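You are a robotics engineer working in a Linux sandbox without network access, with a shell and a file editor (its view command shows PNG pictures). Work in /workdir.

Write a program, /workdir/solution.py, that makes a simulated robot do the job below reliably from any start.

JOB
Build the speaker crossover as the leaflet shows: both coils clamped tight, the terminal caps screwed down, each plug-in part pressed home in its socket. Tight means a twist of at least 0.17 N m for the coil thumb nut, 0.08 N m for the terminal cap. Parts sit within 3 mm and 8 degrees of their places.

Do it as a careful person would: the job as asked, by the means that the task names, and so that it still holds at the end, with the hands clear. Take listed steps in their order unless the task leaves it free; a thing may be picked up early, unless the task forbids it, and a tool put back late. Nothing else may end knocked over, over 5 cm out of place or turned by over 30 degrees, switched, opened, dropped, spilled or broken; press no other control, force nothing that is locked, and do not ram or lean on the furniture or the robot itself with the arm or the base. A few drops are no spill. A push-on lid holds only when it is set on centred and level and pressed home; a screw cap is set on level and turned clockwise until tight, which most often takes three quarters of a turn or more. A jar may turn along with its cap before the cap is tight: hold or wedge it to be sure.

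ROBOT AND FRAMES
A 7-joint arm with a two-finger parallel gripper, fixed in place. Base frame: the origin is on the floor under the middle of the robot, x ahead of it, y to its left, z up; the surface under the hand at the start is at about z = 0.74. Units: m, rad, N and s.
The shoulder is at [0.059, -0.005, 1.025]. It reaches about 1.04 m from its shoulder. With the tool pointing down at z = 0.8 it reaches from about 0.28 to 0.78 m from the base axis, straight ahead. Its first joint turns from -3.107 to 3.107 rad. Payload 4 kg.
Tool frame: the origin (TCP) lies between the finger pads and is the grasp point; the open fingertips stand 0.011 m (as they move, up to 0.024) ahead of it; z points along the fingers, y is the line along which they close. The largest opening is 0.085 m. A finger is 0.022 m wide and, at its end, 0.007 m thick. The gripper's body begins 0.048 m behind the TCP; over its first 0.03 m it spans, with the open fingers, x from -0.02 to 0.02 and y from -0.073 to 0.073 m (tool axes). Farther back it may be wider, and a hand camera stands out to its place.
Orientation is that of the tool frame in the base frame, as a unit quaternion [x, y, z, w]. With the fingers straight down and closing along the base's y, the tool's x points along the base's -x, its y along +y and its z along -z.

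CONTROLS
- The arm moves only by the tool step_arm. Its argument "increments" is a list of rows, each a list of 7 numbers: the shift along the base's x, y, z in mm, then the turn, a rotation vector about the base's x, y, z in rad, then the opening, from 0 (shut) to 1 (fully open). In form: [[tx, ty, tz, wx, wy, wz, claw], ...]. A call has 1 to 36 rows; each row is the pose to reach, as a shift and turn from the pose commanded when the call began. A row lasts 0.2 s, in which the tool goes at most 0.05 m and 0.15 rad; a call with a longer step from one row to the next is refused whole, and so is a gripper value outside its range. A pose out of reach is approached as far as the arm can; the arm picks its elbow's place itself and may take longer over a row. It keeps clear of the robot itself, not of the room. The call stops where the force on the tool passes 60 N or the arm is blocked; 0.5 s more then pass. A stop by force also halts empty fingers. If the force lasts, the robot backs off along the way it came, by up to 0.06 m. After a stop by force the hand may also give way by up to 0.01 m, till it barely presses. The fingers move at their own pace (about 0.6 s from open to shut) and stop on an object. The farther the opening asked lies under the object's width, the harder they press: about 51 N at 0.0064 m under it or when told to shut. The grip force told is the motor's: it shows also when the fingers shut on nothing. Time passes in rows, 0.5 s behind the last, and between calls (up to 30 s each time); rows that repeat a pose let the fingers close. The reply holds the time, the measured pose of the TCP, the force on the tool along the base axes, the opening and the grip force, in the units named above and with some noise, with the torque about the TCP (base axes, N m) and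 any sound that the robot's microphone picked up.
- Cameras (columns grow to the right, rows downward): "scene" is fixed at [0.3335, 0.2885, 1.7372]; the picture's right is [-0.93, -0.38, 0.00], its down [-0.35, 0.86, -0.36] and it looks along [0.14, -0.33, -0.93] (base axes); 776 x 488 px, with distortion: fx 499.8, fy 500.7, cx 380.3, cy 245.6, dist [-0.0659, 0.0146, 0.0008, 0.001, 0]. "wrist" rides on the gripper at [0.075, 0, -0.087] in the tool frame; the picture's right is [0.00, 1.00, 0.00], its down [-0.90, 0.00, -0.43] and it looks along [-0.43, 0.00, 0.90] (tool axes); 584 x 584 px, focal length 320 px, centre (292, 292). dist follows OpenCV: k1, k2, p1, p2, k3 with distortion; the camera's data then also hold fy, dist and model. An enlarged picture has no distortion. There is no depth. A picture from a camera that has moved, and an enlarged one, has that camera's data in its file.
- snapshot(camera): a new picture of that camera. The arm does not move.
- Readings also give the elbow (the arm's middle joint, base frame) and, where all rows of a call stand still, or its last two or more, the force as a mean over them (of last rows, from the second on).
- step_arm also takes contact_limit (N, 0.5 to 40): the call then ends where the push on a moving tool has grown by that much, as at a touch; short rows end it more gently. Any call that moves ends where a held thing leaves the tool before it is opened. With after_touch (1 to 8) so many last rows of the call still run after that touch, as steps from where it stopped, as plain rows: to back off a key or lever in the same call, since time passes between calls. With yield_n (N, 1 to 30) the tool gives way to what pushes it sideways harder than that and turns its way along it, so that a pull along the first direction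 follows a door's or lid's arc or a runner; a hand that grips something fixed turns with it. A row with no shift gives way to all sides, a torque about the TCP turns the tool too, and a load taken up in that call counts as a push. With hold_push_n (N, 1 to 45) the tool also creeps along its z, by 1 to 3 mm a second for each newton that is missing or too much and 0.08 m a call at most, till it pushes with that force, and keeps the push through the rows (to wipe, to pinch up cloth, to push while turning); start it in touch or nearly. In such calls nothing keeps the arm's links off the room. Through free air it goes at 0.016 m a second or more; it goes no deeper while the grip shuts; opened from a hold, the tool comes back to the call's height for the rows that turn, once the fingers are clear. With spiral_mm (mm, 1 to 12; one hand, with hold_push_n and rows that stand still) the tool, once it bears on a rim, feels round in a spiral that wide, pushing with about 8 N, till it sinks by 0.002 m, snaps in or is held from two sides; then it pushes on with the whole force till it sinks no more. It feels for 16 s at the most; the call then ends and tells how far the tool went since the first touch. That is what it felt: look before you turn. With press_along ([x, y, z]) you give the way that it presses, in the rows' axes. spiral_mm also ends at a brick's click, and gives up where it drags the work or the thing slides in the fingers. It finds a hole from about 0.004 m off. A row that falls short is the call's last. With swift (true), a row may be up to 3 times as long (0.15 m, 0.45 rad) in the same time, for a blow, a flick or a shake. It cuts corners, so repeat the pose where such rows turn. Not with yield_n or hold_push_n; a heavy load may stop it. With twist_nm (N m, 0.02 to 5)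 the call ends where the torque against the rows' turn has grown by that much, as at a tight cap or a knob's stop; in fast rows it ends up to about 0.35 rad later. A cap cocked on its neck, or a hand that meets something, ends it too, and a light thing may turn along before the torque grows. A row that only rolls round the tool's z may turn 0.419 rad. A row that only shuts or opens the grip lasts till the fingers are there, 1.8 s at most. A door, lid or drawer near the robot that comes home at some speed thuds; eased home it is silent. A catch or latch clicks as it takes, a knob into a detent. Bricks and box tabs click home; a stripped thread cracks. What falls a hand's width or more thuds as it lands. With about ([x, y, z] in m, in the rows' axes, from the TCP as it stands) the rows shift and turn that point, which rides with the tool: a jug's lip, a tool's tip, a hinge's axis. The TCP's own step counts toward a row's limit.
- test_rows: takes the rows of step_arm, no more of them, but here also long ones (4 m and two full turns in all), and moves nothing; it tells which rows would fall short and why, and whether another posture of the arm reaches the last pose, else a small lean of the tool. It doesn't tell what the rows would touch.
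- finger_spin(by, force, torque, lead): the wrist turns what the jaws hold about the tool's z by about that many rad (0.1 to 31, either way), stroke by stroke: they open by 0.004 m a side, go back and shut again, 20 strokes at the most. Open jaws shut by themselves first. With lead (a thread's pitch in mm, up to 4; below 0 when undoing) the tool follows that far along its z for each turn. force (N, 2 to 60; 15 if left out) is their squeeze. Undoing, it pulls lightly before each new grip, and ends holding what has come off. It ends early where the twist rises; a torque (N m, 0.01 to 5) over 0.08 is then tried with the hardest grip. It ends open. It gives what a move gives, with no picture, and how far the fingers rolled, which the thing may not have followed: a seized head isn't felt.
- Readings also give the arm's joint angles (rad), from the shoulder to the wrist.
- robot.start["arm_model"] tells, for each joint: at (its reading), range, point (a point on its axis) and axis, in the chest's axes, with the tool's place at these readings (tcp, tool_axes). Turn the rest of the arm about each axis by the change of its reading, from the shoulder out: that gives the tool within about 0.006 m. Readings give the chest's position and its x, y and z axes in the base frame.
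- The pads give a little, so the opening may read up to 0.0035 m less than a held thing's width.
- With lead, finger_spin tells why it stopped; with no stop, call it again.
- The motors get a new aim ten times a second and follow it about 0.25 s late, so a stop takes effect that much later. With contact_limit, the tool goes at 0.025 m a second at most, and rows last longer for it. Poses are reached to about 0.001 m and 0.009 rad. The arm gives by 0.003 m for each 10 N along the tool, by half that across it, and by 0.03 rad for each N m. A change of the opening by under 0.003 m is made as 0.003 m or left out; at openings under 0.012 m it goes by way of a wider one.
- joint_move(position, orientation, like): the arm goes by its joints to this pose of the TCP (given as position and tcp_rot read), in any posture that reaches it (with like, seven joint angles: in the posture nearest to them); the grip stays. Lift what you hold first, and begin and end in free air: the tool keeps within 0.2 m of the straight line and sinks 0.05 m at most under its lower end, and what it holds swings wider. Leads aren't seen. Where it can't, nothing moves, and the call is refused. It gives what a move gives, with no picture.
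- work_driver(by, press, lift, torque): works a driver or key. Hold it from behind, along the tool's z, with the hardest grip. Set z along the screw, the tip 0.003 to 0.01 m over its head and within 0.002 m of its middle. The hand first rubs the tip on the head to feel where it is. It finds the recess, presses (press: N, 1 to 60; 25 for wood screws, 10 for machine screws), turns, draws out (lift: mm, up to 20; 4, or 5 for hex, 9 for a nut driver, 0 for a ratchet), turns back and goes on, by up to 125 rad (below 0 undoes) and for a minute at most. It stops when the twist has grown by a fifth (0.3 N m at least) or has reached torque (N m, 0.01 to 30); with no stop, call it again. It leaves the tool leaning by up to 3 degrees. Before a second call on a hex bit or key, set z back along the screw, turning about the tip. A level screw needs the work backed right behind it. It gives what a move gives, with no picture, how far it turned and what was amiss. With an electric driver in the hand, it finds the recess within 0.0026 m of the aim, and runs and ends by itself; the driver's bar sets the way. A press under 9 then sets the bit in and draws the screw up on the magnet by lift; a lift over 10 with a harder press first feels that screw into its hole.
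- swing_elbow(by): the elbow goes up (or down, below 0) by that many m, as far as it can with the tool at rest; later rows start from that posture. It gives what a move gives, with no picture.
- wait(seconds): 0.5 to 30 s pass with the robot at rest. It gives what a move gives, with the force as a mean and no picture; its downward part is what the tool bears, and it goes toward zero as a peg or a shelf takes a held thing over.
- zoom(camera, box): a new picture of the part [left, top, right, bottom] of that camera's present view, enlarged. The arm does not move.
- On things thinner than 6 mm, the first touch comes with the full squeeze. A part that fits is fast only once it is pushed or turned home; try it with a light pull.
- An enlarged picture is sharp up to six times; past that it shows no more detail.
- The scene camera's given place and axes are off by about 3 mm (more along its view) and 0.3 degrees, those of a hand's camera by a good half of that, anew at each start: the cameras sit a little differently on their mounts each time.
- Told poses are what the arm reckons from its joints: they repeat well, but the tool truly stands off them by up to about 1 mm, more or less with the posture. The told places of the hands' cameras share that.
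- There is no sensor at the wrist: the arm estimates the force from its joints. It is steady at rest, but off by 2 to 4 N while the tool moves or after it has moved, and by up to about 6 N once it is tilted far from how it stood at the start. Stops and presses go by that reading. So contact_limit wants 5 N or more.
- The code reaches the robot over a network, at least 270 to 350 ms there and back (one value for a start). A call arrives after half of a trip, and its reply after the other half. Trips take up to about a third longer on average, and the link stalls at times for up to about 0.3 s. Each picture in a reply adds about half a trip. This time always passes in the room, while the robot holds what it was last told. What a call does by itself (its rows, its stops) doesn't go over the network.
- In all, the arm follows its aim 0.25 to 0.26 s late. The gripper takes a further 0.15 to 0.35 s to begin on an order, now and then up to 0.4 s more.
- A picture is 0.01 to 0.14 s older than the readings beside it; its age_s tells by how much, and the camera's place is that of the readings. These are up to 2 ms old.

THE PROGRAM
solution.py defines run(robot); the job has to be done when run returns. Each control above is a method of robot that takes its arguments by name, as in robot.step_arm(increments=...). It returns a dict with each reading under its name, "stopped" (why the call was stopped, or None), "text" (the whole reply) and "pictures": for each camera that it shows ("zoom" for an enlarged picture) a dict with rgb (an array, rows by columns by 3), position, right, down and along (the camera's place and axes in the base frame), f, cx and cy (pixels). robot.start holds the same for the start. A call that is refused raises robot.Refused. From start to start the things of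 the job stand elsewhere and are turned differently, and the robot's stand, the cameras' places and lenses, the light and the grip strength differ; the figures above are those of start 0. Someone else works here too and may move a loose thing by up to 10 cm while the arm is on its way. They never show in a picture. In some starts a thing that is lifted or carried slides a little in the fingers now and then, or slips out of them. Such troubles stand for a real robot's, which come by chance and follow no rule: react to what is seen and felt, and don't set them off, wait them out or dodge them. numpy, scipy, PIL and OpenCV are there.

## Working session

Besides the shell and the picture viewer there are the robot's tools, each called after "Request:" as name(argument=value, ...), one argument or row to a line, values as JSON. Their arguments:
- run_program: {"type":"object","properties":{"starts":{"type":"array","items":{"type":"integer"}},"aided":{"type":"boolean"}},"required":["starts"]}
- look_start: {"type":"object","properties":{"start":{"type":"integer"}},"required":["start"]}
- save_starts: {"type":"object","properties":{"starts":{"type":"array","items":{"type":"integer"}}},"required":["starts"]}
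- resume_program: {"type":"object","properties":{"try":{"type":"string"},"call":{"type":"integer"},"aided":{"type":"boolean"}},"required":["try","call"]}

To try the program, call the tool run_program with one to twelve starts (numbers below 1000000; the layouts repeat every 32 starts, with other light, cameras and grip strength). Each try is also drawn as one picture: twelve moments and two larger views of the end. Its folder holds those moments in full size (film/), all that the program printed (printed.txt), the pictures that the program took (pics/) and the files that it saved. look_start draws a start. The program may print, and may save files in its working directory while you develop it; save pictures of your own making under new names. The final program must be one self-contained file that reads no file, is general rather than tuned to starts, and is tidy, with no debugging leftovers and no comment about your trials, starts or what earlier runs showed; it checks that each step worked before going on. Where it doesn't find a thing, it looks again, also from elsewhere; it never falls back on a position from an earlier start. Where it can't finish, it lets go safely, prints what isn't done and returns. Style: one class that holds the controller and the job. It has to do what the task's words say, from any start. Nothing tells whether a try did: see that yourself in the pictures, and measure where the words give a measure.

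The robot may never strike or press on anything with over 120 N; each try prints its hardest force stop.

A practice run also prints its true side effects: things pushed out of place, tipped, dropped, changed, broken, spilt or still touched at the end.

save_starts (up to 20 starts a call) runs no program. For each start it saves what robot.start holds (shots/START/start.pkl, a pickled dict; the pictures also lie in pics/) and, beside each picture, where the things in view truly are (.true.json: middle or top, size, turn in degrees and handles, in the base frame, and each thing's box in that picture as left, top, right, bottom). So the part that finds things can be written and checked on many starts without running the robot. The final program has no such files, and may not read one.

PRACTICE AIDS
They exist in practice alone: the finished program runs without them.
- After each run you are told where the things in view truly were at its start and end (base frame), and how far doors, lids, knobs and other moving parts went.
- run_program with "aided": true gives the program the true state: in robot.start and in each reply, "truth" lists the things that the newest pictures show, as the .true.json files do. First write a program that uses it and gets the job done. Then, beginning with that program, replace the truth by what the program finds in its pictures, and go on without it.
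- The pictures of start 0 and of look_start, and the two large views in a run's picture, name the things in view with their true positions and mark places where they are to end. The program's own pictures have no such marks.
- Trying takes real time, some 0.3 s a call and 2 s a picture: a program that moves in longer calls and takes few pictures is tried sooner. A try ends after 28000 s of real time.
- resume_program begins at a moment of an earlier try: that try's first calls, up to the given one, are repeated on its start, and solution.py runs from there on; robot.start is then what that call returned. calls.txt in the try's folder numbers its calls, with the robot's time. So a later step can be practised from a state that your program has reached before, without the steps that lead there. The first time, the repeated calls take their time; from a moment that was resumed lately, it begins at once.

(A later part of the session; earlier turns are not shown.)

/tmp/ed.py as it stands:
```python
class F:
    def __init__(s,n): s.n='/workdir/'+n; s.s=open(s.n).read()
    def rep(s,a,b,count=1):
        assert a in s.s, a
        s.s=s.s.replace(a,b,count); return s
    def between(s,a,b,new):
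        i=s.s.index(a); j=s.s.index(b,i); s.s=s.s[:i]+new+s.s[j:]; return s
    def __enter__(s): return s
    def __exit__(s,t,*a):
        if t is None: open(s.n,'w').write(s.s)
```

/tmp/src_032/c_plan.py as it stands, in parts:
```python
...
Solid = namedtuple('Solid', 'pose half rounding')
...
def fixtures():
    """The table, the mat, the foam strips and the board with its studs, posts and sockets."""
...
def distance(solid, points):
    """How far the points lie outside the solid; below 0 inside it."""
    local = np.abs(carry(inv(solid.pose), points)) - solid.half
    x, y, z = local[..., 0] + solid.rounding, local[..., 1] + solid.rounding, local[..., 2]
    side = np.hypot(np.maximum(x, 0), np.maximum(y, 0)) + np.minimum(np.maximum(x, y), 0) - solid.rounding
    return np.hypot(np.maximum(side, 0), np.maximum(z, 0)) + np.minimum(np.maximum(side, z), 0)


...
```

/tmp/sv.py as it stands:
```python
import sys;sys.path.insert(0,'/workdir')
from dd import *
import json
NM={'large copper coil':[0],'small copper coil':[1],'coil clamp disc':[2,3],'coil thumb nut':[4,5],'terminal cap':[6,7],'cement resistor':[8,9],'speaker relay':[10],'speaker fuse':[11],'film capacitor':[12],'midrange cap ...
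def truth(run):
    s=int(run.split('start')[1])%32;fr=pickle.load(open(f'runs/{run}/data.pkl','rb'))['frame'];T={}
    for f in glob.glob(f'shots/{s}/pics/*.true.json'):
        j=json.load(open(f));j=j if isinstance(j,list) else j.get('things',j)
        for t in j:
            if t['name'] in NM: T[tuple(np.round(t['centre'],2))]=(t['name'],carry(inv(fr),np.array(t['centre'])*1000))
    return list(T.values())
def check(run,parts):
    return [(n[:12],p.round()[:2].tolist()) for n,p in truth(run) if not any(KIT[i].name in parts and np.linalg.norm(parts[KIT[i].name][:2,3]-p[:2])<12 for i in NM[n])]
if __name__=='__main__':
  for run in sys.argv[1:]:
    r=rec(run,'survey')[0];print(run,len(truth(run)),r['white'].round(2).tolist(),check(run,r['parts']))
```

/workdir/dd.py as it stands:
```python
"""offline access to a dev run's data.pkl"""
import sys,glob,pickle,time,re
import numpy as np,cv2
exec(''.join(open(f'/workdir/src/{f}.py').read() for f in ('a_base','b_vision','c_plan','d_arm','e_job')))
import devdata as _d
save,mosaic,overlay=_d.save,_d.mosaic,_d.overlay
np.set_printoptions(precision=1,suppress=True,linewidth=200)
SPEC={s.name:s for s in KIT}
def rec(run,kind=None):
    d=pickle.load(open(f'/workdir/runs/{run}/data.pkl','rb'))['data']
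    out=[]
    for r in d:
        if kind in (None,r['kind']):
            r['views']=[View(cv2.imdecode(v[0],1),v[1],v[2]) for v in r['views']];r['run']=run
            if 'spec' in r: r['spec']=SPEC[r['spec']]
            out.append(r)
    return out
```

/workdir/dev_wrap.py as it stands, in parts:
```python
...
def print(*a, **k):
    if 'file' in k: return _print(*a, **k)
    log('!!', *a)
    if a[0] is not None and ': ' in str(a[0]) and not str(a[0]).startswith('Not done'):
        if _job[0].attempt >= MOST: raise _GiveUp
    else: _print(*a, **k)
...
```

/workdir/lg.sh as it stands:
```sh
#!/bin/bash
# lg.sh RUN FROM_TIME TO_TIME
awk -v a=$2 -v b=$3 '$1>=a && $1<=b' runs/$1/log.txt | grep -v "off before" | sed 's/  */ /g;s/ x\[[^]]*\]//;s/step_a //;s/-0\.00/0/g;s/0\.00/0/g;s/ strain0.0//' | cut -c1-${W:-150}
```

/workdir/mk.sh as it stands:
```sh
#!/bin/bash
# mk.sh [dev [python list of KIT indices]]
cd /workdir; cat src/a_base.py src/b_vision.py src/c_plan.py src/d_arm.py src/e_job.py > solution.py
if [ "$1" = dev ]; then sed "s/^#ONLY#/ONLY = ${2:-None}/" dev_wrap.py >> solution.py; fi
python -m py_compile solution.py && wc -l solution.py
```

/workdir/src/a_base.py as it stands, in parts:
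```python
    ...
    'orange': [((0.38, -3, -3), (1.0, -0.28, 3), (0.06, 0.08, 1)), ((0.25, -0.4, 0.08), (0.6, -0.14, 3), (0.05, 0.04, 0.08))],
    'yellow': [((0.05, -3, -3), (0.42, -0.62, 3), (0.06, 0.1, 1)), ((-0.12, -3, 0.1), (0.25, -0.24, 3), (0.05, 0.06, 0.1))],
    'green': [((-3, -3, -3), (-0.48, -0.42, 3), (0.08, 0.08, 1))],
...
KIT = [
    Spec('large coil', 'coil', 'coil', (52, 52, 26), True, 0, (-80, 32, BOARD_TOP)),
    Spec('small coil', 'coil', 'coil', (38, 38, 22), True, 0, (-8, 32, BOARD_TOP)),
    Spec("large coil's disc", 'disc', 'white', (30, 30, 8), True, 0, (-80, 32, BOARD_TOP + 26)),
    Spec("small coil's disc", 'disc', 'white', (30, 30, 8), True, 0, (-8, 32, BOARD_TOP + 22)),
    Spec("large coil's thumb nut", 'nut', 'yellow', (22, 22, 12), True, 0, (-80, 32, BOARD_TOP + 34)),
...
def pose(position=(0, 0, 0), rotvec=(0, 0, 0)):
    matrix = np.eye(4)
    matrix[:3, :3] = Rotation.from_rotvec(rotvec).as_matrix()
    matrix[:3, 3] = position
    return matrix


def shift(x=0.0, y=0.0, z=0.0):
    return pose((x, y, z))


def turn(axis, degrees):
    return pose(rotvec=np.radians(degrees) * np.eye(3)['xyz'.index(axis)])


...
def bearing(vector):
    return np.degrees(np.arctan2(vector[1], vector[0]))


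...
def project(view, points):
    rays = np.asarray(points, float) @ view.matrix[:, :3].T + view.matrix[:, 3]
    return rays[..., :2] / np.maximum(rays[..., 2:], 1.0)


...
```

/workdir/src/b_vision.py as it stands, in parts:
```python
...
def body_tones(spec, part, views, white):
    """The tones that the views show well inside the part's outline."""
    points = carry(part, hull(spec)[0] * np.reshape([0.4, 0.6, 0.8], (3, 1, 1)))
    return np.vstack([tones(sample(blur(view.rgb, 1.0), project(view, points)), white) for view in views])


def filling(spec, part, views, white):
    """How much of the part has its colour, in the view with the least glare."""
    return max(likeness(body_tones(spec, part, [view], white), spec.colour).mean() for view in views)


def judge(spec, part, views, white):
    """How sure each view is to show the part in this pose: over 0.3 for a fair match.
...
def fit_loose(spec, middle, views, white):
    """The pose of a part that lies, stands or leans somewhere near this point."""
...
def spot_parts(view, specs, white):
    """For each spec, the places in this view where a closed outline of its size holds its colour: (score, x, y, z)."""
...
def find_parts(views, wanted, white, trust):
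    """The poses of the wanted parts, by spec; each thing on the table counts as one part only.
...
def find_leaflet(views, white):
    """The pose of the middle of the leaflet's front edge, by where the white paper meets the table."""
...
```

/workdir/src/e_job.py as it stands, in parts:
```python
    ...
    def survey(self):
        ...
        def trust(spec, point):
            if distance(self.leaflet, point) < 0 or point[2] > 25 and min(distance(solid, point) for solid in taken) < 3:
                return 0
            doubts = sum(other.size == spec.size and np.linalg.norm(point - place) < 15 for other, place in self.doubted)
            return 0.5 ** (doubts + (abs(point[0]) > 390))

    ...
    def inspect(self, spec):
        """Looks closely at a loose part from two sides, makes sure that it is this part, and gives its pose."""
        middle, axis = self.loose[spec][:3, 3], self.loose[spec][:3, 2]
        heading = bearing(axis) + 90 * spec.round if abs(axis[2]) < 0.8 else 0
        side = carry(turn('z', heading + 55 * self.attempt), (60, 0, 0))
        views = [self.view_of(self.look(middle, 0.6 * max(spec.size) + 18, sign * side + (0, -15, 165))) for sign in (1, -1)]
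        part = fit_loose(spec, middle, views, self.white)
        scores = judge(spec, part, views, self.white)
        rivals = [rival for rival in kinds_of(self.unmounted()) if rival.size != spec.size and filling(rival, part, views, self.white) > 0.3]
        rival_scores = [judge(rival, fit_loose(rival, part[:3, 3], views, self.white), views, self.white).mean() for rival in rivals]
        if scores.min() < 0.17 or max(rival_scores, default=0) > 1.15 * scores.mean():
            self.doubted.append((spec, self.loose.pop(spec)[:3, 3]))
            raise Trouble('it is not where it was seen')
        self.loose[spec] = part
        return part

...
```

View /workdir/pics/a.png

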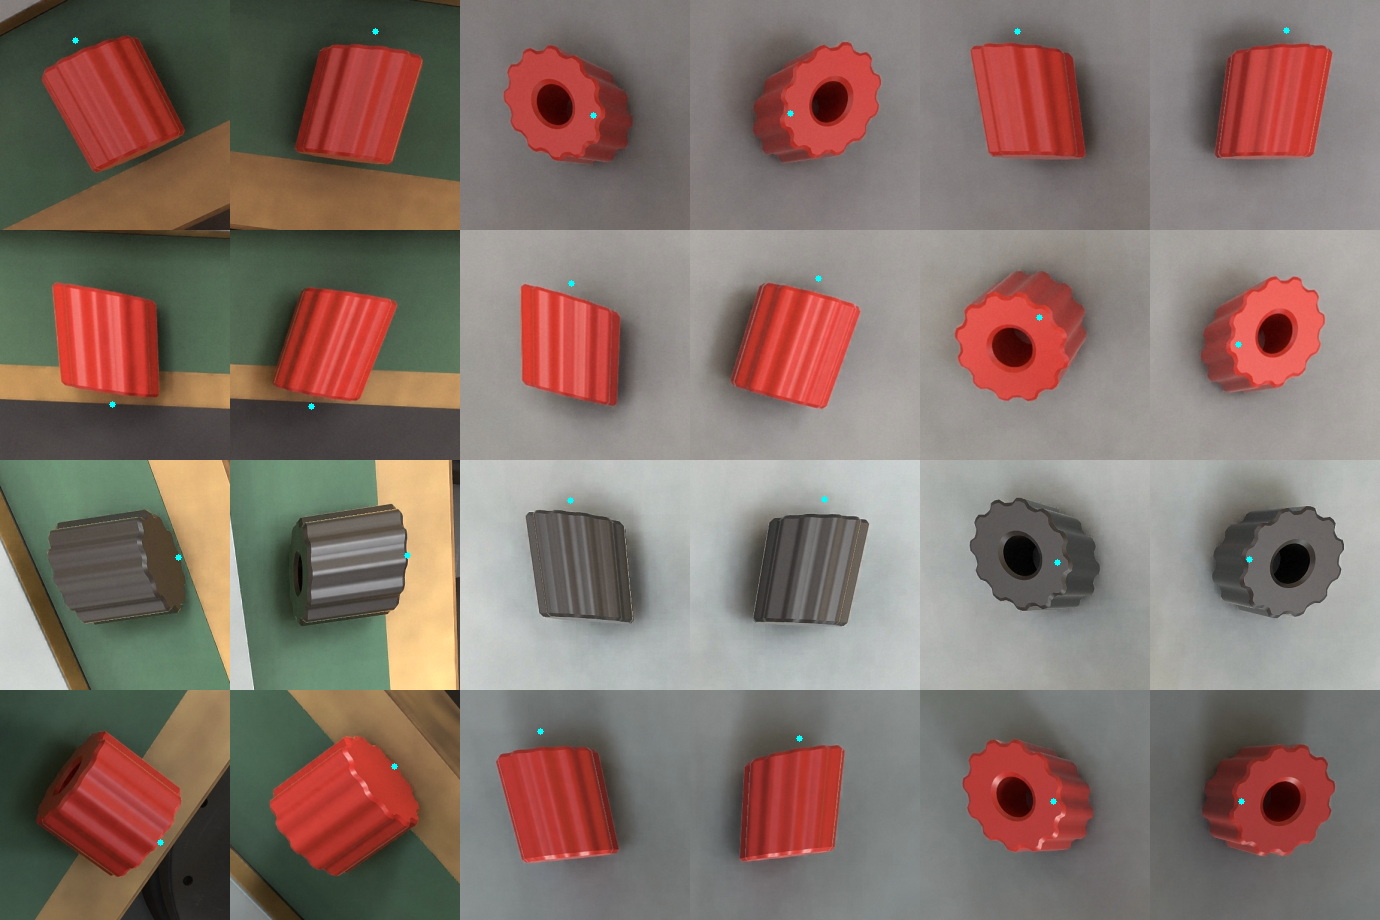

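```bash
cd /workdir && export OMP_NUM_THREADS=1 && cat > /tmp/e.py <<'E'
import sys;sys.path.insert(0,'/tmp')
from ed import F
with F('src/e_job.py') as f:
    f.rep('''makes sure that it is this part, and gives its pose."""''','''makes sure that it is this part, and gives its pose.
        A lying part is seen from its ends, which tell its top from its foot; a round capacitor from its flanks."""''')
    f.rep("heading = bearing(axis) + 90 * spec.round if","heading = bearing(axis) + 90 * (spec.round and spec.kind == 'plug') if")
    f.rep("heading + 55 * self.attempt), (60, 0, 0))","heading + (0, 35, -35)[self.attempt % 3]), (60 if spec.pitch else 75, 0, 0))")
E
python /tmp/e.py; ./lg.sh 033_start12 800 975 | grep -E "seen|found|!!|grip" | cut -c1-200; grep -m1 found runs/033_start12/log.txt; echo; ./lg.sh 033_start21 520 740 | cut -c1-200; echo;  ./lg.sh 033_start3 1060 1290 | cut -c1-200
```

```text
 813.3 seen [-285.4 -92.7 20.6] z[0.16 -0.34 0.93] red termi [0 0] err[32.5 92.6 2.6] tilt0
 813.3 !! red terminal cap: it is not where it was seen
 861.8 found 6[-238 284] 7[64 -222] 10[384 -3] 11[103 -164] 12[253 54] 13[309 84] 14[190 74] 9[142 -170] 8[-121 -122] missing []
 883.7 seen [-246.7 281.2 9.0] z[-0.89 -0.42 0.16] red termi [0 0] err[-167.4 249.3 -25.0] tilt0
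 883.7 !! red terminal cap: it is not where it was seen
 933.0 found 6[-318 -185] 7[64 -222] 11[103 -164] 13[309 84] 14[189 74] 9[141 -169] 8[-121 -122] missing ['relay', 'film capacitor']
 955.9 seen [-318.3 -185.0 18.1] z[0 0 1.00] red termi [0.53 0.55] flat err[-0.4 0.3 0.2] tilt0
 955.9 grip [-318.3 -185.0 37.1] z[0 0 -1.00] lean0 open14 direct=True
  66.2   found 0[-256 25] 1[-170 81] 2[-328 -9] 3[-206 -205] 4[-22 -153] 5[-19 -247] 6[-289 -99] 7[64 -222] 10[383 -2] 11[103 -164] 12[253 55] 13[309 83] 14[190 74] 9[141 -169] 8[-121 -122] missing []

 526.5 #189 7 [-79.8 48.0 90.8] F[-2 -2 1] w0.0 g37 row 18: TOUCH 
 526.5 proud -0.57
 528.3 #190 install small coil's thumb nut
 539.9 seen [-188.0 -94.2 15.2] z[0 0 1.00] small coi [0.62 0.63] flat err[0.3 0.2 0.1] tilt0
 539.9 grip [-188.0 -94.2 36.9] z[0 0 -1.00] lean0 open14 direct=True
 547.8 #202 10 [-187.8 -94.1 36.9] F[-1 -0 1] w36.4 g0 
 550.9 #204 [-188.1 -94.2 37.0] F[-2 -1 2] w21.6 g46 
 552.6 #205 [-187.8 -94.6 72.4] F[-0 -1 0] w10.4 g0 row 6: the held thing left the tool 
 552.6 !! small coil's thumb nut: it slipped out of the fingers
 552.6 #205 free_hand 
 554.4 #206 survey 
 600.0 found 5[-187 -94] 6[-130 -240] 7[145 -197] 10[204 -233] 11[109 -113] 12[157 -16] 13[107 174] 14[-132 161] 9[181 -183] 8[314 59] missing []
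 619.4 seen [-187.4 -93.8 15.2] z[0 0 1.00] small coi [0.69 0.64] flat err[-0.1 0.7 0.1] tilt0
 619.4 grip [-187.4 -93.8 36.9] z[0 0 -1.00] lean0 open14 direct=True
 627.3 #254 10 [-187.4 -93.5 37.7] F[-0 -1 0] w36.4 g0 
 631.9 !! small coil's thumb nut: the fingers missed it
 631.9 #257 free_hand 
 634.4 #258 survey 
 679.4 found 5[-237 -155] 6[-130 -240] 7[145 -197] 10[205 -235] 11[109 -113] 12[157 -17] 13[107 174] 14[-131 162] 9[181 -183] 8[315 58] missing []
 697.6 seen [-237.0 -154.9 15.2] z[0 0 1.00] small coi [0.63 0.62] flat err[0.7 0.6 0.1] tilt0
 697.6 grip [-237.0 -154.9 36.9] z[0 0 -1.00] lean0 open14 direct=True
 705.1 #306 10 [-237.1 -154.8 36.3] F[-0 -1 -1] w35.6 g0 
 708.5 #308 [-237.1 -154.8 36.4] F[0 -1 -1] w21.6 g46 
 710.6 #309 mount small coil's thumb nut
 714.4 held F[0 -1 0] d [-0.1 0.1 -0.0] rot [0.0 0.0 0.0] err[0.4 -0.3 0.6] tilt0/0
 721.4 #315 8 [-8.2 32.1 85.6] F[-1 -2 1] w21.6 g46 
 723.0 #316 8 [-8.2 32.1 84.6] F[-0 -1 0] w21.6 g46 row 3: TOUCH 
 723.0 IN True [-0.3 0.2 6.3] lean0 head-139

1062.8 #320 finger 20 20 0.17 1 [98.0 42.2 58.8] F[-1 -3 2] w26.8 g0 {'fingers rolled': 14.486, 'strokes': 6}
1100.0 #321 finger 20 20 0.17 1 [98.3 42.6 58.5] F[-0 -2 3] w27.6 g0 the twist at the wrist rose to the torque asked for {'fingers rolled': 4.259, 'st
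1109.0 #325 7 [98.2 41.2 71.2] F[1 -2 4] w0.0 g35 row 18: TOUCH 
1109.0 proud 0.09
1110.8 #326 install white resistor
1122.1 seen [238.5 -121.4 23.8] z[-0.26 -0.08 0.96] white res [0 0] err[-18.2 -18.5 6.0] tilt90
1122.1 !! white resistor: it is not where it was seen
1122.1 #335 free_hand 
1124.5 #336 survey 
1166.9 found 10[97 -208] 11[-5 -166] 12[236 104] 13[185 82] 14[88 170] 9[315 -113] 8[260 -101] missing []
1182.8 seen [260.7 -100.3 14.5] z[0.82 0.57 0] white res [0.60 0.65] flat err[-0.2 0.0 0.5] tilt90
1182.8 grip [250.1 -107.7 41.1] z[0.41 0.29 -0.87] lean30 open6 direct=False
1191.5 #384 10 [250.1 -107.6 40.8] F[0 -2 3] w32.0 g0 
1194.5 #386 [250.0 -107.5 41.0] F[0 -2 3] w26.0 g45 
1196.5 #387 set_down 
1211.0 #391 6 [-110.2 -141.4 41.2] F[1 -2 4] w26.0 g44 row 13: TOUCH 
1220.4 seen [-109.7 -154.6 14.5] z[0.01 -1.00 0] white res [0.89 0.68] flat err[0.5 -0.7 0.5] tilt90
1220.4 grip [-109.7 -164.6 36.0] z[-0.01 0.77 -0.64] lean50 open14 direct=True
1232.3 #403 10 [-109.9 -164.7 36.4] F[-2 -1 6] w39.6 g0 
1235.5 #405 [-110.1 -164.3 35.5] F[-0 -1 5] w26.0 g45 
1237.4 #406 mount white resistor
1245.4 held F[-1 -0 5] d [-0.0 -0.1 -0.5] rot [0.0 0.0 0.0] err[0.0 0.8 -0.7] tilt0/0
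1245.4 socket [0.4 -0.0 0.0]
1252.7 pins 7.5:10
1261.5 pins 5.7:12
1268.3 press 4.0:14 2.8:19 -0.6:18 SNAP
1268.3 IN True [-0.0 1.1 -0.4] lean40 head90
1280.1 #426 7 [48.0 -15.4 78.3] F[1 -4 4] w0.0 g36 row 18: TOUCH 
1280.1 proud -0.11
```

```bash
cd /workdir && export OMP_NUM_THREADS=1 && cat > /tmp/m2.py <<'E'
import sys;sys.path.insert(0,'/workdir')
from dd import *
cases=eval(sys.argv[1])
tiles=[]
for run,k,i,p in cases:
    r=rec(run,'survey')[k];spec=KIT[i];p=np.array(p,float) if p else r['parts'][spec.name][:3,3]
    near=[v for v in r['views'] if np.abs(project(v,p)-292).max()<292-max(spec.size)];near=sorted(near,key=lambda v:np.linalg.norm(v.eye-p))[:3]
    if not near: print(run,spec.name,'not in view');continue
    T=fit_loose(spec,p,near,r['white'])
    print(run,spec.name,p,T[:3,3],T[:3,2],judge(spec,T,near,r['white']).round(2).tolist(),filling(spec,T,near,r['white']))
    for v in near:
        px=project(v,p)
        f=spot_parts(v,[spec],r['white'])[0]
        print('   ',px,[(round(float(s),2),round(x),round(y)) for s,x,y,z in f if np.hypot(x-p[0],y-p[1])<20],np.median(body_tones(spec,T,[v],r['white']).reshape(-1,3),0).astype(float).round(2).tolist(),v.rgb[int(px[1]),int(px[0])])
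        tiles.append(cv2.resize(cv2.getRectSubPix(v.rgb,(140,140),tuple(map(float,px))),(210,210),interpolation=cv2.INTER_CUBIC))
        tiles.append(overlay(v,spec,T,210))
save(tiles,6)
E
python /tmp/m2.py "[('033_start12',1,6,None),('033_start12',1,6,(-318,-185,18)),('033_start12',2,10,(383,-2,7)),('033_start12',2,12,(253,54,16))]"
```

```text
033_start12 red terminal cap [-237.9  283.9   11.2] [-237.9  283.9   11.1] [-0.  -0.5  0.9] [0.5299999713897705] 0.9577763
    [461.6 373.4] [(1.0, -237, 283)] [0.82, -0.08, -0.7] [153  55  45]
033_start12 red terminal cap [-318. -185.   18.] [-318.  -185.1   18.1] [0. 0. 1.] [0.47999998927116394] 1.0
    [285.5 114.2] [(1.11, -320, -185)] [0.99, -0.04, -0.23] [255 127 112]
033_start12 relay not in view
033_start12 film capacitor [253.  54.  16.] [252.6  54.6  16.5] [ 0. -1. -0.] [0.10999999940395355, 0.10000000149011612] 0.24684198
    [378.9 372.4] [(0.32, 253, 55)] [-0.04, -0.56, 0.05] [252 252 128]
    [125.6 178.2] [(0.25, 257, 52)] [-0.0, -1.09, -0.14] [254 250  72]
```

View /workdir/pics/a.png

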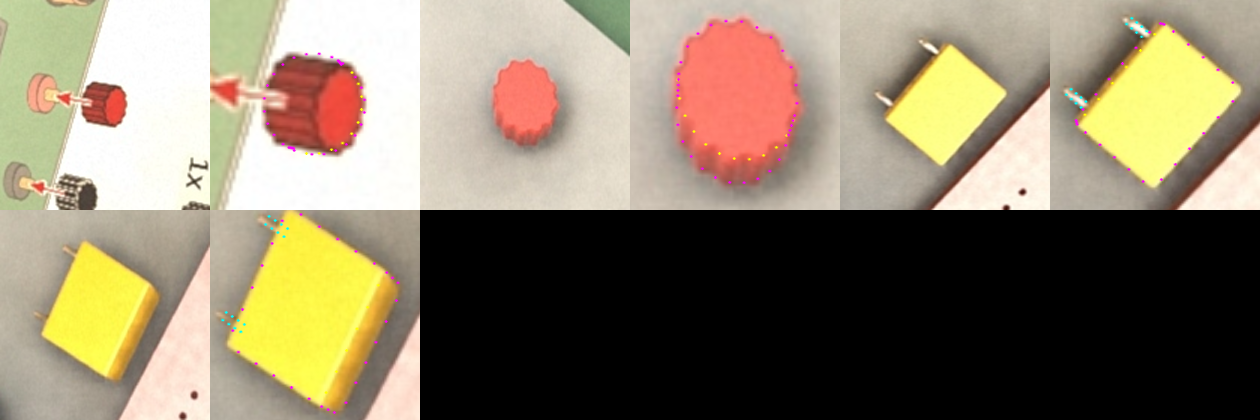

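```bash
cd /workdir && export OMP_NUM_THREADS=1 && cat > /tmp/e.py <<'E'
import sys;sys.path.insert(0,'/tmp')
from ed import F
with F('src/e_job.py') as f:
    f.rep('''            if distance(self.leaflet, point) < 0 or point[2] > 25 and min(distance(solid, point) for solid in taken) < 3:
''','''            drawn = distance(self.leaflet, np.linspace(point, (0, 120, 320), 20)).min() < 0
            if drawn or point[2] > 25 and min(distance(solid, point) for solid in taken) < 3:
''')
with F('src/a_base.py') as f:
    f.rep("(0.25, -0.24, 3), (0.05, 0.06, 0.1))],","(0.25, -0.24, 3), (0.05, 0.06, 0.1)),\n               ((-0.12, -3, -0.4), (0.11, -0.4, 3), (0.04, 0.08, 0.1))],")
E
python /tmp/e.py; cat > /tmp/sv3.py <<'E'
import sys;sys.path.insert(0,'/tmp')
from sv import *
for run in sys.argv[1:]:
    run=run[5:]
    try: r=rec(run,'survey')[0]
    except Exception as e: print(run,'none');continue
    sc,edge=find_leaflet(r['views'],r['white']);leaf=Solid(edge @ turn('x', -33) @ shift(0, 47, 150), (215, 50, 153), 0)
    dr=lambda q:distance(leaf,np.linspace(q,(0,120,320),20)).min()
    t=time.time();p=find_parts(r['views'],KIT,r['white'],lambda s,q:0 if q[2]>25 and min(distance(x,q) for x in fixtures())<3 or dr(q)<0 else 0.5**(abs(q[0])>390))
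    print(run,len(p),'leaf',round(float(sc),2),edge[:2,3],round(bearing(edge[:3,0])),round(min(dr(q) for n,q in truth(run))),round(dr(np.array((-238,284,11.)))),check(run,{s.name:v for s,v in p.items()}),flush=True)
E
(python /tmp/sv3.py runs/033_* runs/027_start{9,0} > /tmp/o1 2>&1 &  python /tmp/sv3.py runs/032_* runs/027_start{1,15,7} runs/029_start{6,19} > /tmp/o2 2>&1; wait); cat /tmp/o1 /tmp/o2
```

```text
033_start10 15 leaf 0.75 [-20.6 188.9] -5 54 -17 []
033_start11 15 leaf 0.71 [-72.3 180.5] 2 13 -44 []
033_start12 15 leaf 0.76 [-65.4 178. ] 8 79 -47 []
033_start13 15 leaf 0.78 [-23. 192.] 8 69 -46 []
033_start14 15 leaf 0.77 [-68.4 197.8] -4 88 -44 []
033_start18 15 leaf 0.76 [  8.  173.3] 2 48 -22 []
033_start20 15 leaf 0.75 [ 34.  172.8] 3 51 -9 []
033_start21 15 leaf 0.77 [ 10.4 194.8] -1 19 -5 []
033_start3 15 leaf 0.78 [-52.8 186.3] 3 27 -46 []
033_start8 15 leaf 0.76 [-22.9 194.2] -3 80 -21 []
027_start9 15 leaf 0.77 [-89.9 178.6] -1 76 -49 []
027_start0 15 leaf 0.75 [ 12.5 182.4] -3 22 -9 []
032_start48 15 leaf 0.76 [-14.6 186.6] -6 47 -14 []
032_start72 15 leaf 0.78 [-23.  192.2] -3 77 -21 []
032_start74 15 leaf 0.76 [-22.6 189. ] -5 53 -19 []
032_start77 15 leaf 0.77 [-15.  193.1] 8 69 -40 []
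032_start78 15 leaf 0.77 [-68.2 199.8] -4 91 -42 []
032_start82 15 leaf 0.77 [  8.  171.3] 2 46 -22 []
032_start84 15 leaf 0.77 [ 36.1 170.9] 3 49 -7 []
032_start85 15 leaf 0.8 [ 12.4 194.8] -1 18 -5 []
027_start1 15 leaf 0.76 [-34.6 190.1] -5 32 -30 []
027_start15 15 leaf 0.79 [ -2.6 188.9] 2 15 -20 []
027_start7 15 leaf 0.76 [-95.5 190.4] 4 57 -50 []
029_start6 15 leaf 0.78 [-32.6 195. ] -10 48 -12 []
029_start19 15 leaf 0.79 [ 34.9 189.5] 4 38 -8 []
```

```bash
cd /workdir; ./mk.sh dev; python -m pyflakes solution.py 2>&1 | head
```

```text
1689 solution.py
python3.13: No module named pyflakes
```

Request:
run_program(
  starts=[78,74,84,77,85,72,82,48,35,43],
  aided=true,
)

```text
start 78: the program ran to its end; ended at 2916 s after 1431 calls; force stops 0; side effects: none; picture: runs/034_start78/film.png
truly, at the start (base frame, m): large copper coil middle [0.827, 0.382, 0.76], turned 148.0 degrees; coil clamp disc middle [0.511, 0.372, 0.753], turned -93.0 degrees; small copper coil middle [0.762, 0.31, 0.76], turned -8.0 degrees; coil clamp disc middle [0.528, 0.225, 0.753], turned 6.0 degrees; coil thumb nut middle [0.607, 0.362, 0.755], turned 14.0 degrees; coil thumb nut middle [0.587, 0.437, 0.755], turned 128.0 degrees; terminal cap middle [0.543, 0.041, 0.758], turned -36.0 degrees; terminal cap middle [0.452, 0.105, 0.749], turned -36.0 degrees; bass capacitor middle [0.882, -0.25, 0.753], turned -40.0 degrees; midrange capacitor middle [0.738, -0.111, 0.758], turned -40.0 degrees; film capacitor middle [0.659, -0.17, 0.756], turned 168.0 degrees; cement resistor middle [0.525, -0.253, 0.748], turned -7.0 degrees; cement resistor middle [0.578, -0.153, 0.754], turned 164.0 degrees; speaker relay middle [0.522, -0.034, 0.755], turned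 17.0 degrees; speaker fuse middle [0.497, -0.154, 0.754], turned -59.0 degrees
truly, at the end (base frame, m): large copper coil middle [0.728, 0.178, 0.774], turned 130.0 degrees; coil clamp disc middle [0.725, 0.106, 0.787], turned -129.0 degrees; small copper coil middle [0.725, 0.106, 0.772], turned -38.0 degrees; coil clamp disc middle [0.728, 0.178, 0.791], turned -16.0 degrees; coil thumb nut middle [0.728, 0.179, 0.801], turned -18.0 degrees; coil thumb nut middle [0.725, 0.107, 0.797], turned 89.0 degrees; terminal cap middle [0.732, 0.046, 0.778], turned -2.0 degrees; terminal cap middle [0.73, 0.0, 0.778], turned -48.0 degrees; bass capacitor middle [0.657, 0.19, 0.786], turned -92.0 degrees; midrange capacitor middle [0.655, 0.146, 0.781], turned -92.0 degrees; film capacitor middle [0.66, -0.17, 0.756], turned 168.0 degrees; cement resistor middle [0.675, 0.053, 0.778], turned 88.0 degrees; cement resistor middle [0.637, 0.054, 0.778], turned 88.0 degrees; speaker relay middle [0.673, 0.009, 0.779], turned 88.0 degrees; speaker fuse middle [0.635, 0.011, 0.777], turned 88.0 degrees; crossover board middle [0.693, 0.1, 0.777], turned -92.0 degrees
gave up film capacitor
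gave up film capacitor
The crossover is built.

start 74: the program ran to its end; ended at 1963 s after 753 calls; force stops 0; side effects: none; picture: runs/034_start74/film.png
truly, at the start (base frame, m): large copper coil middle [0.255, 0.754, 0.761], turned 142.0 degrees; coil clamp disc middle [0.168, 0.631, 0.753], turned -93.0 degrees; small copper coil middle [0.504, 0.491, 0.757], turned 175.0 degrees; coil clamp disc middle [0.067, 0.532, 0.753], turned 139.0 degrees; coil thumb nut middle [0.194, 0.449, 0.755], turned -45.0 degrees; coil thumb nut middle [0.098, 0.425, 0.755], turned 132.0 degrees; terminal cap middle [0.138, 0.4, 0.758], turned -129.0 degrees; terminal cap middle [0.052, 0.477, 0.758], turned -150.0 degrees; bass capacitor middle [0.459, 0.542, 0.758], turned 75.0 degrees; midrange capacitor middle [0.62, 0.29, 0.758], turned 134.0 degrees; film capacitor middle [0.579, 0.306, 0.756], turned -35.0 degrees; cement resistor middle [0.187, 0.411, 0.754], turned -36.0 degrees; cement resistor middle [0.449, 0.088, 0.754], turned -157.0 degrees; speaker relay middle [0.293, 0.298, 0.755], turned -97.0 degrees; speaker fuse middle [0.174, 0.336, 0.754], turned 97.0 degrees; grey job board middle [0.323, 0.421, 0.749], turned -47.0 degrees
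truly, at the end (base frame, m): large copper coil middle [0.333, 0.539, 0.774], turned 128.0 degrees; coil clamp disc middle [0.381, 0.486, 0.787], turned -112.0 degrees; small copper coil middle [0.381, 0.486, 0.772], turned -147.0 degrees; coil clamp disc middle [0.333, 0.538, 0.791], turned 102.0 degrees; coil thumb nut middle [0.333, 0.539, 0.801], turned -99.0 degrees; coil thumb nut middle [0.381, 0.486, 0.797], turned 83.0 degrees; terminal cap middle [0.429, 0.449, 0.778], turned -167.0 degrees; terminal cap middle [0.461, 0.415, 0.778], turned -178.0 degrees; bass capacitor middle [0.274, 0.496, 0.786], turned -47.0 degrees; midrange capacitor middle [0.304, 0.464, 0.781], turned 133.0 degrees; film capacitor middle [0.335, 0.43, 0.778], turned 133.0 degrees; cement resistor middle [0.384, 0.413, 0.778], turned -47.0 degrees; cement resistor middle [0.356, 0.387, 0.778], turned -47.0 degrees; speaker relay middle [0.414, 0.38, 0.779], turned -47.0 degrees; speaker fuse middle [0.386, 0.354, 0.777], turned -47.0 degrees; crossover board middle [0.363, 0.459, 0.777], turned -47.0 degrees
The crossover is built.

start 84: the program ran to its end; ended at 1962 s after 725 calls; force stops 0; side effects: none; picture: runs/034_start84/film.png
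truly, at the start (base frame, m): large copper coil middle [0.476, 0.522, 0.762], turned 1.0 degrees; coil clamp disc middle [0.235, 0.332, 0.753], turned 89.0 degrees; small copper coil middle [0.592, 0.415, 0.76], turned 47.0 degrees; coil clamp disc middle [0.529, 0.111, 0.753], turned -7.0 degrees; coil thumb nut middle [0.443, 0.193, 0.755], turned -119.0 degrees; coil thumb nut middle [0.286, 0.464, 0.746], turned -126.0 degrees; terminal cap middle [0.502, 0.009, 0.749], turned 121.0 degrees; terminal cap middle [0.687, 0.023, 0.758], turned 153.0 degrees; bass capacitor middle [0.752, 0.077, 0.761], turned 56.0 degrees; midrange capacitor middle [0.809, 0.116, 0.758], turned 17.0 degrees; film capacitor middle [0.863, 0.096, 0.756], turned -147.0 degrees; cement resistor middle [0.561, -0.032, 0.752], turned -24.0 degrees; cement resistor middle [0.708, 0.104, 0.754], turned -129.0 degrees; speaker relay middle [0.566, 0.027, 0.755], turned 70.0 degrees; speaker fuse middle [0.409, 0.168, 0.754], turned 35.0 degrees
truly, at the end (base frame, m): large copper coil middle [0.562, 0.331, 0.774], turned -6.0 degrees; coil clamp disc middle [0.563, 0.331, 0.791], turned 66.0 degrees; small copper coil middle [0.615, 0.282, 0.772], turned 27.0 degrees; coil clamp disc middle [0.615, 0.282, 0.787], turned 15.0 degrees; coil thumb nut middle [0.615, 0.282, 0.797], turned -101.0 degrees; coil thumb nut middle [0.563, 0.331, 0.801], turned -180.0 degrees; terminal cap middle [0.665, 0.248, 0.778], turned 140.0 degrees; terminal cap middle [0.698, 0.216, 0.778], turned 165.0 degrees; bass capacitor middle [0.507, 0.285, 0.786], turned -44.0 degrees; midrange capacitor middle [0.539, 0.254, 0.781], turned 136.0 degrees; film capacitor middle [0.572, 0.222, 0.779], turned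 136.0 degrees; cement resistor middle [0.622, 0.208, 0.778], turned 136.0 degrees; cement resistor middle [0.596, 0.181, 0.778], turned 136.0 degrees; speaker relay middle [0.654, 0.178, 0.779], turned 136.0 degrees; speaker fuse middle [0.628, 0.15, 0.777], turned 136.0 degrees; crossover board middle [0.598, 0.253, 0.777], turned -44.0 degrees
The crossover is built.

start 77: the program ran to its end; ended at 2955 s after 1406 calls; force stops 0; side effects: none; picture: runs/034_start77/film.png
truly, at the start (base frame, m): large copper coil middle [0.591, 0.372, 0.762], turned -93.0 degrees; coil clamp disc middle [0.541, 0.517, 0.751], turned -17.0 degrees; small copper coil middle [0.48, 0.337, 0.76], turned -27.0 degrees; coil clamp disc middle [0.324, 0.339, 0.753], turned -44.0 degrees; coil thumb nut middle [0.339, 0.218, 0.755], turned 156.0 degrees; coil thumb nut middle [0.361, 0.062, 0.755], turned -36.0 degrees; terminal cap middle [0.408, 0.512, 0.749], turned -177.0 degrees; terminal cap middle [0.301, 0.282, 0.758], turned 37.0 degrees; bass capacitor middle [0.637, -0.087, 0.762], turned -47.0 degrees; midrange capacitor middle [0.622, -0.018, 0.758], turned 34.0 degrees; film capacitor middle [0.68, -0.034, 0.755], turned 60.0 degrees; cement resistor middle [0.404, 0.033, 0.754], turned 9.0 degrees; cement resistor middle [0.363, -0.156, 0.754], turned 37.0 degrees; speaker relay middle [0.374, -0.032, 0.755], turned 161.0 degrees; speaker fuse middle [0.45, -0.053, 0.754], turned 117.0 degrees; green signal lead middle [0.684, -0.282, 0.742]
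truly, at the end (base frame, m): large copper coil middle [0.546, 0.24, 0.774], turned -88.0 degrees; coil clamp disc middle [0.547, 0.241, 0.791], turned -49.0 degrees; small copper coil middle [0.558, 0.17, 0.772], turned -49.0 degrees; coil clamp disc middle [0.558, 0.169, 0.787], turned -84.0 degrees; coil thumb nut middle [0.547, 0.241, 0.801], turned 147.0 degrees; coil thumb nut middle [0.558, 0.17, 0.797], turned -49.0 degrees; terminal cap middle [0.578, 0.112, 0.778], turned 100.0 degrees; terminal cap middle [0.585, 0.066, 0.778], turned -5.0 degrees; bass capacitor middle [0.475, 0.238, 0.786], turned 99.0 degrees; midrange capacitor middle [0.482, 0.194, 0.781], turned -81.0 degrees; film capacitor middle [0.489, 0.149, 0.778], turned 99.0 degrees; cement resistor middle [0.52, 0.107, 0.778], turned 99.0 degrees; cement resistor middle [0.482, 0.101, 0.778], turned -81.0 degrees; speaker relay middle [0.375, -0.032, 0.755], turned 161.0 degrees; speaker fuse middle [0.489, 0.057, 0.777], turned -81.0 degrees; crossover board middle [0.528, 0.157, 0.777], turned -81.0 degrees
gave up relay
gave up relay
The crossover is built.

start 85: the program ran to its end; ended at 1941 s after 741 calls; force stops 0; side effects: none; picture: runs/034_start85/film.png
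truly, at the start (base frame, m): large copper coil middle [0.544, 0.432, 0.762], turned -156.0 degrees; coil clamp disc middle [0.305, 0.432, 0.753], turned -101.0 degrees; small copper coil middle [0.619, 0.364, 0.76], turned -19.0 degrees; coil clamp disc middle [0.363, 0.348, 0.753], turned 175.0 degrees; coil thumb nut middle [0.389, 0.276, 0.755], turned -14.0 degrees; coil thumb nut middle [0.445, 0.341, 0.755], turned -169.0 degrees; terminal cap middle [0.307, 0.264, 0.749], turned 2.0 degrees; terminal cap middle [0.387, -0.003, 0.758], turned -114.0 degrees; bass capacitor middle [0.709, 0.318, 0.753], turned 72.0 degrees; midrange capacitor middle [0.748, 0.088, 0.749], turned 10.0 degrees; film capacitor middle [0.57, 0.008, 0.758], turned -119.0 degrees; cement resistor middle [0.663, -0.141, 0.754], turned -171.0 degrees; cement resistor middle [0.407, -0.04, 0.754], turned -157.0 degrees; speaker relay middle [0.361, -0.07, 0.753], turned -157.0 degrees; speaker fuse middle [0.463, 0.047, 0.754], turned 32.0 degrees
truly, at the end (base frame, m): large copper coil middle [0.585, 0.25, 0.774], turned -171.0 degrees; coil clamp disc middle [0.585, 0.25, 0.791], turned -139.0 degrees; small copper coil middle [0.594, 0.178, 0.772], turned -43.0 degrees; coil clamp disc middle [0.594, 0.179, 0.787], turned 130.0 degrees; coil thumb nut middle [0.585, 0.251, 0.801], turned -42.0 degrees; coil thumb nut middle [0.594, 0.179, 0.797], turned 170.0 degrees; terminal cap middle [0.612, 0.121, 0.778], turned -22.0 degrees; terminal cap middle [0.618, 0.075, 0.778], turned -112.0 degrees; bass capacitor middle [0.512, 0.249, 0.786], turned 97.0 degrees; midrange capacitor middle [0.518, 0.206, 0.781], turned 97.0 degrees; film capacitor middle [0.524, 0.16, 0.778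], turned 97.0 degrees; cement resistor middle [0.554, 0.117, 0.778], turned -83.0 degrees; cement resistor middle [0.516, 0.112, 0.778], turned -83.0 degrees; speaker relay middle [0.559, 0.073, 0.779], turned -83.0 degrees; speaker fuse middle [0.522, 0.069, 0.777], turned -83.0 degrees; crossover board middle [0.563, 0.167, 0.777], turned -83.0 degrees
The crossover is built.

start 72: the program ran to its end; ended at 2196 s after 903 calls; force stops 0; side effects: none; picture: runs/034_start72/film.png
truly, at the start (base frame, m): large copper coil middle [0.677, 0.239, 0.762], turned -116.0 degrees; coil clamp disc middle [0.522, 0.333, 0.753], turned -117.0 degrees; small copper coil middle [0.741, 0.304, 0.756], turned 77.0 degrees; coil clamp disc middle [0.665, 0.375, 0.753], turned 166.0 degrees; coil thumb nut middle [0.403, 0.196, 0.755], turned -123.0 degrees; coil thumb nut middle [0.512, 0.276, 0.755], turned -136.0 degrees; terminal cap middle [0.423, 0.084, 0.758], turned -8.0 degrees; terminal cap middle [0.358, 0.161, 0.749], turned -99.0 degrees; bass capacitor middle [0.64, -0.261, 0.761], turned 32.0 degrees; midrange capacitor middle [0.664, -0.184, 0.758], turned 4.0 degrees; film capacitor middle [0.683, -0.251, 0.756], turned -69.0 degrees; cement resistor middle [0.438, -0.046, 0.754], turned 51.0 degrees; cement resistor middle [0.385, -0.036, 0.754], turned 55.0 degrees; speaker relay middle [0.394, 0.015, 0.755], turned 38.0 degrees; speaker fuse middle [0.469, -0.092, 0.754], turned 135.0 degrees
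truly, at the end (base frame, m): large copper coil middle [0.633, 0.125, 0.774], turned -122.0 degrees; coil clamp disc middle [0.63, 0.054, 0.787], turned 174.0 degrees; small copper coil middle [0.629, 0.053, 0.772], turned 42.0 degrees; coil clamp disc middle [0.634, 0.125, 0.791], turned 137.0 degrees; coil thumb nut middle [0.634, 0.125, 0.801], turned -136.0 degrees; coil thumb nut middle [0.63, 0.053, 0.797], turned -46.0 degrees; terminal cap middle [0.636, -0.007, 0.778], turned -33.0 degrees; terminal cap middle [0.634, -0.053, 0.778], turned -153.0 degrees; bass capacitor middle [0.563, 0.138, 0.786], turned 87.0 degrees; midrange capacitor middle [0.56, 0.094, 0.781], turned -93.0 degrees; film capacitor middle [0.557, 0.048, 0.778], turned -93.0 degrees; cement resistor middle [0.579, 0.0, 0.778], turned 87.0 degrees; cement resistor middle [0.541, 0.003, 0.778], turned 87.0 degrees; speaker relay middle [0.576, -0.044, 0.779], turned -93.0 degrees; speaker fuse middle [0.538, -0.041, 0.777], turned 87.0 degrees; crossover board middle [0.597, 0.047, 0.777], turned -93.0 degrees
The crossover is built.

start 82: the program ran to its end; ended at 2094 s after 831 calls; force stops 0; side effects: none; picture: runs/034_start82/film.png
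truly, at the start (base frame, m): large copper coil middle [0.804, 0.243, 0.759], turned 93.0 degrees; coil clamp disc middle [0.457, 0.259, 0.753], turned -129.0 degrees; small copper coil middle [0.74, -0.022, 0.757], turned 0.0 degrees; coil clamp disc middle [0.54, 0.18, 0.753], turned -169.0 degrees; coil thumb nut middle [0.528, 0.275, 0.755], turned 75.0 degrees; coil thumb nut middle [0.595, 0.312, 0.755], turned -104.0 degrees; terminal cap middle [0.355, -0.021, 0.749], turned 74.0 degrees; terminal cap middle [0.379, -0.334, 0.749], turned 161.0 degrees; bass capacitor middle [0.532, -0.292, 0.761], turned -3.0 degrees; midrange capacitor middle [0.651, -0.161, 0.758], turned -10.0 degrees; film capacitor middle [0.659, -0.224, 0.756], turned 163.0 degrees; cement resistor middle [0.482, -0.019, 0.754], turned 170.0 degrees; cement resistor middle [0.453, -0.107, 0.754], turned -105.0 degrees; speaker relay middle [0.419, 0.005, 0.755], turned -99.0 degrees; speaker fuse middle [0.39, -0.169, 0.754], turned 175.0 degrees; green signal lead middle [0.602, -0.465, 0.742]
truly, at the end (base frame, m): large copper coil middle [0.668, 0.072, 0.774], turned 107.0 degrees; coil clamp disc middle [0.668, 0.071, 0.791], turned -160.0 degrees; small copper coil middle [0.652, 0.001, 0.772], turned 26.0 degrees; coil clamp disc middle [0.652, 0.001, 0.787], turned 177.0 degrees; coil thumb nut middle [0.668, 0.072, 0.801], turned 26.0 degrees; coil thumb nut middle [0.652, 0.001, 0.797], turned -130.0 degrees; terminal cap middle [0.648, -0.059, 0.778], turned 5.0 degrees; bass capacitor middle [0.599, 0.095, 0.786], turned -103.0 degrees; midrange capacitor middle [0.589, 0.052, 0.781], turned -103.0 degrees; film capacitor middle [0.579, 0.008, 0.778], turned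 -103.0 degrees; cement resistor middle [0.593, -0.043, 0.778], turned -103.0 degrees; cement resistor middle [0.556, -0.034, 0.778], turned -103.0 degrees; speaker relay middle [0.583, -0.085, 0.778], turned -103.0 degrees; speaker fuse middle [0.546, -0.078, 0.777], turned -103.0 degrees; crossover board middle [0.619, 0.001, 0.777], turned -103.0 degrees; grey job board middle [0.565, 0.013, 0.749], turned -103.0 degrees
The crossover is built.

start 48: the program ran to its end; ended at 2080 s after 789 calls; force stops 0; side effects: none; picture: runs/034_start48/film.png
truly, at the start (base frame, m): large copper coil middle [0.734, 0.319, 0.762], turned -12.0 degrees; coil clamp disc middle [0.531, 0.384, 0.753], turned -107.0 degrees; small copper coil middle [0.677, 0.234, 0.76], turned 80.0 degrees; coil clamp disc middle [0.363, 0.117, 0.749], turned 164.0 degrees; coil thumb nut middle [0.43, 0.087, 0.755], turned -54.0 degrees; coil thumb nut middle [0.445, 0.343, 0.755], turned -155.0 degrees; terminal cap middle [0.547, 0.232, 0.758], turned 80.0 degrees; terminal cap middle [0.459, 0.003, 0.758], turned 150.0 degrees; bass capacitor middle [0.544, -0.122, 0.764], turned -99.0 degrees; midrange capacitor middle [0.693, -0.094, 0.756], turned -40.0 degrees; film capacitor middle [0.635, -0.139, 0.756], turned 85.0 degrees; cement resistor middle [0.528, -0.178, 0.754], turned -104.0 degrees; cement resistor middle [0.493, -0.26, 0.754], turned 48.0 degrees; speaker relay middle [0.352, -0.1, 0.755], turned -133.0 degrees; speaker fuse middle [0.565, -0.278, 0.752], turned -11.0 degrees; grey job board middle [0.542, 0.082, 0.749], turned -99.0 degrees
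truly, at the end (base frame, m): large copper coil middle [0.641, 0.148, 0.774], turned -20.0 degrees; coil clamp disc middle [0.642, 0.148, 0.791], turned -120.0 degrees; small copper coil middle [0.63, 0.076, 0.772], turned 64.0 degrees; coil clamp disc middle [0.63, 0.078, 0.787], turned 69.0 degrees; coil thumb nut middle [0.63, 0.077, 0.797], turned -56.0 degrees; coil thumb nut middle [0.641, 0.148, 0.801], turned 170.0 degrees; terminal cap middle [0.631, 0.016, 0.778], turned 66.0 degrees; terminal cap middle [0.624, -0.029, 0.778], turned 158.0 degrees; bass capacitor middle [0.571, 0.167, 0.786], turned -99.0 degrees; midrange capacitor middle [0.565, 0.124, 0.781], turned 81.0 degrees; film capacitor middle [0.558, 0.078, 0.779], turned 81.0 degrees; cement resistor middle [0.574, 0.029, 0.778], turned -99.0 degrees; cement resistor middle [0.537, 0.034, 0.778], turned -99.0 degrees; speaker relay middle [0.568, -0.015, 0.778], turned -99.0 degrees; speaker fuse middle [0.53, -0.009, 0.777], turned -99.0 degrees; crossover board middle [0.597, 0.074, 0.777], turned -99.0 degrees
The crossover is built.

start 35: the program ran to its end; ended at 2141 s after 840 calls; force stops 0; side effects: none; picture: runs/034_start35/film.png
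truly, at the start (base frame, m): large copper coil middle [0.682, 0.38, 0.762], turned -120.0 degrees; coil clamp disc middle [0.501, 0.452, 0.753], turned 90.0 degrees; small copper coil middle [0.769, 0.347, 0.755], turned -37.0 degrees; coil clamp disc middle [0.391, 0.368, 0.744], turned 120.0 degrees; coil thumb nut middle [0.586, 0.364, 0.755], turned -85.0 degrees; coil thumb nut middle [0.441, 0.459, 0.755], turned -173.0 degrees; terminal cap middle [0.501, 0.249, 0.758], turned 178.0 degrees; terminal cap middle [0.459, 0.274, 0.758], turned 70.0 degrees; bass capacitor middle [0.759, 0.017, 0.753], turned -131.0 degrees; midrange capacitor middle [0.663, -0.067, 0.758], turned -1.0 degrees; film capacitor middle [0.678, -0.128, 0.756], turned 169.0 degrees; cement resistor middle [0.449, -0.104, 0.767], turned 63.0 degrees; cement resistor middle [0.452, -0.179, 0.754], turned 168.0 degrees; speaker relay middle [0.383, 0.054, 0.755], turned 82.0 degrees; speaker fuse middle [0.439, 0.147, 0.754], turned 122.0 degrees
truly, at the end (base frame, m): large copper coil middle [0.648, 0.198, 0.774], turned -135.0 degrees; coil clamp disc middle [0.647, 0.199, 0.791], turned 75.0 degrees; small copper coil middle [0.638, 0.127, 0.772], turned -60.0 degrees; coil clamp disc middle [0.639, 0.127, 0.787], turned 73.0 degrees; coil thumb nut middle [0.639, 0.127, 0.797], turned -132.0 degrees; coil thumb nut middle [0.648, 0.198, 0.801], turned 161.0 degrees; terminal cap middle [0.641, 0.066, 0.778], turned 159.0 degrees; terminal cap middle [0.635, 0.02, 0.778], turned 41.0 degrees; bass capacitor middle [0.578, 0.215, 0.786], turned -97.0 degrees; midrange capacitor middle [0.572, 0.172, 0.781], turned 83.0 degrees; film capacitor middle [0.566, 0.126, 0.779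], turned 83.0 degrees; cement resistor middle [0.584, 0.078, 0.778], turned 83.0 degrees; cement resistor middle [0.546, 0.083, 0.778], turned -97.0 degrees; speaker relay middle [0.578, 0.034, 0.778], turned 83.0 degrees; speaker fuse middle [0.541, 0.039, 0.777], turned -97.0 degrees; crossover board middle [0.606, 0.123, 0.777], turned -97.0 degrees
The crossover is built.

start 43: the program ran to its end; ended at 2046 s after 796 calls; force stops 0; side effects: none; picture: runs/034_start43/film.png
truly, at the start (base frame, m): large copper coil middle [0.6, 0.45, 0.76], turned 39.0 degrees; coil clamp disc middle [0.284, 0.15, 0.749], turned 145.0 degrees; small copper coil middle [0.462, 0.436, 0.76], turned -108.0 degrees; coil clamp disc middle [0.517, 0.511, 0.752], turned -142.0 degrees; coil thumb nut middle [0.413, 0.498, 0.75], turned 120.0 degrees; coil thumb nut middle [0.362, 0.242, 0.755], turned -110.0 degrees; terminal cap middle [0.244, 0.336, 0.749], turned -81.0 degrees; terminal cap middle [0.291, 0.246, 0.758], turned -123.0 degrees; bass capacitor middle [0.71, 0.096, 0.752], turned -178.0 degrees; midrange capacitor middle [0.659, 0.01, 0.758], turned 44.0 degrees; film capacitor middle [0.685, -0.132, 0.756], turned -164.0 degrees; cement resistor middle [0.398, 0.197, 0.754], turned -167.0 degrees; cement resistor middle [0.45, -0.04, 0.754], turned -105.0 degrees; speaker relay middle [0.536, -0.231, 0.746], turned 174.0 degrees; speaker fuse middle [0.639, -0.213, 0.745], turned -81.0 degrees; crossover board middle [0.524, 0.154, 0.777], turned -80.0 degrees
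truly, at the end (base frame, m): large copper coil middle [0.542, 0.239, 0.774], turned 7.0 degrees; coil clamp disc middle [0.554, 0.167, 0.787], turned 116.0 degrees; small copper coil middle [0.555, 0.168, 0.772], turned -131.0 degrees; coil clamp disc middle [0.543, 0.238, 0.791], turned -155.0 degrees; coil thumb nut middle [0.554, 0.168, 0.797], turned 36.0 degrees; coil thumb nut middle [0.542, 0.239, 0.801], turned -130.0 degrees; terminal cap middle [0.574, 0.11, 0.778], turned 176.0 degrees; terminal cap middle [0.582, 0.065, 0.778], turned -170.0 degrees; bass capacitor middle [0.47, 0.235, 0.786], turned 100.0 degrees; midrange capacitor middle [0.477, 0.191, 0.781], turned 100.0 degrees; film capacitor middle [0.485, 0.146, 0.778], turned -80.0 degrees; cement resistor middle [0.516, 0.105, 0.778], turned -80.0 degrees; cement resistor middle [0.479, 0.098, 0.778], turned -80.0 degrees; speaker relay middle [0.524, 0.061, 0.779], turned -80.0 degrees; speaker fuse middle [0.486, 0.055, 0.777], turned -80.0 degrees; crossover board middle [0.524, 0.155, 0.777], turned -80.0 degrees
The crossover is built.
```

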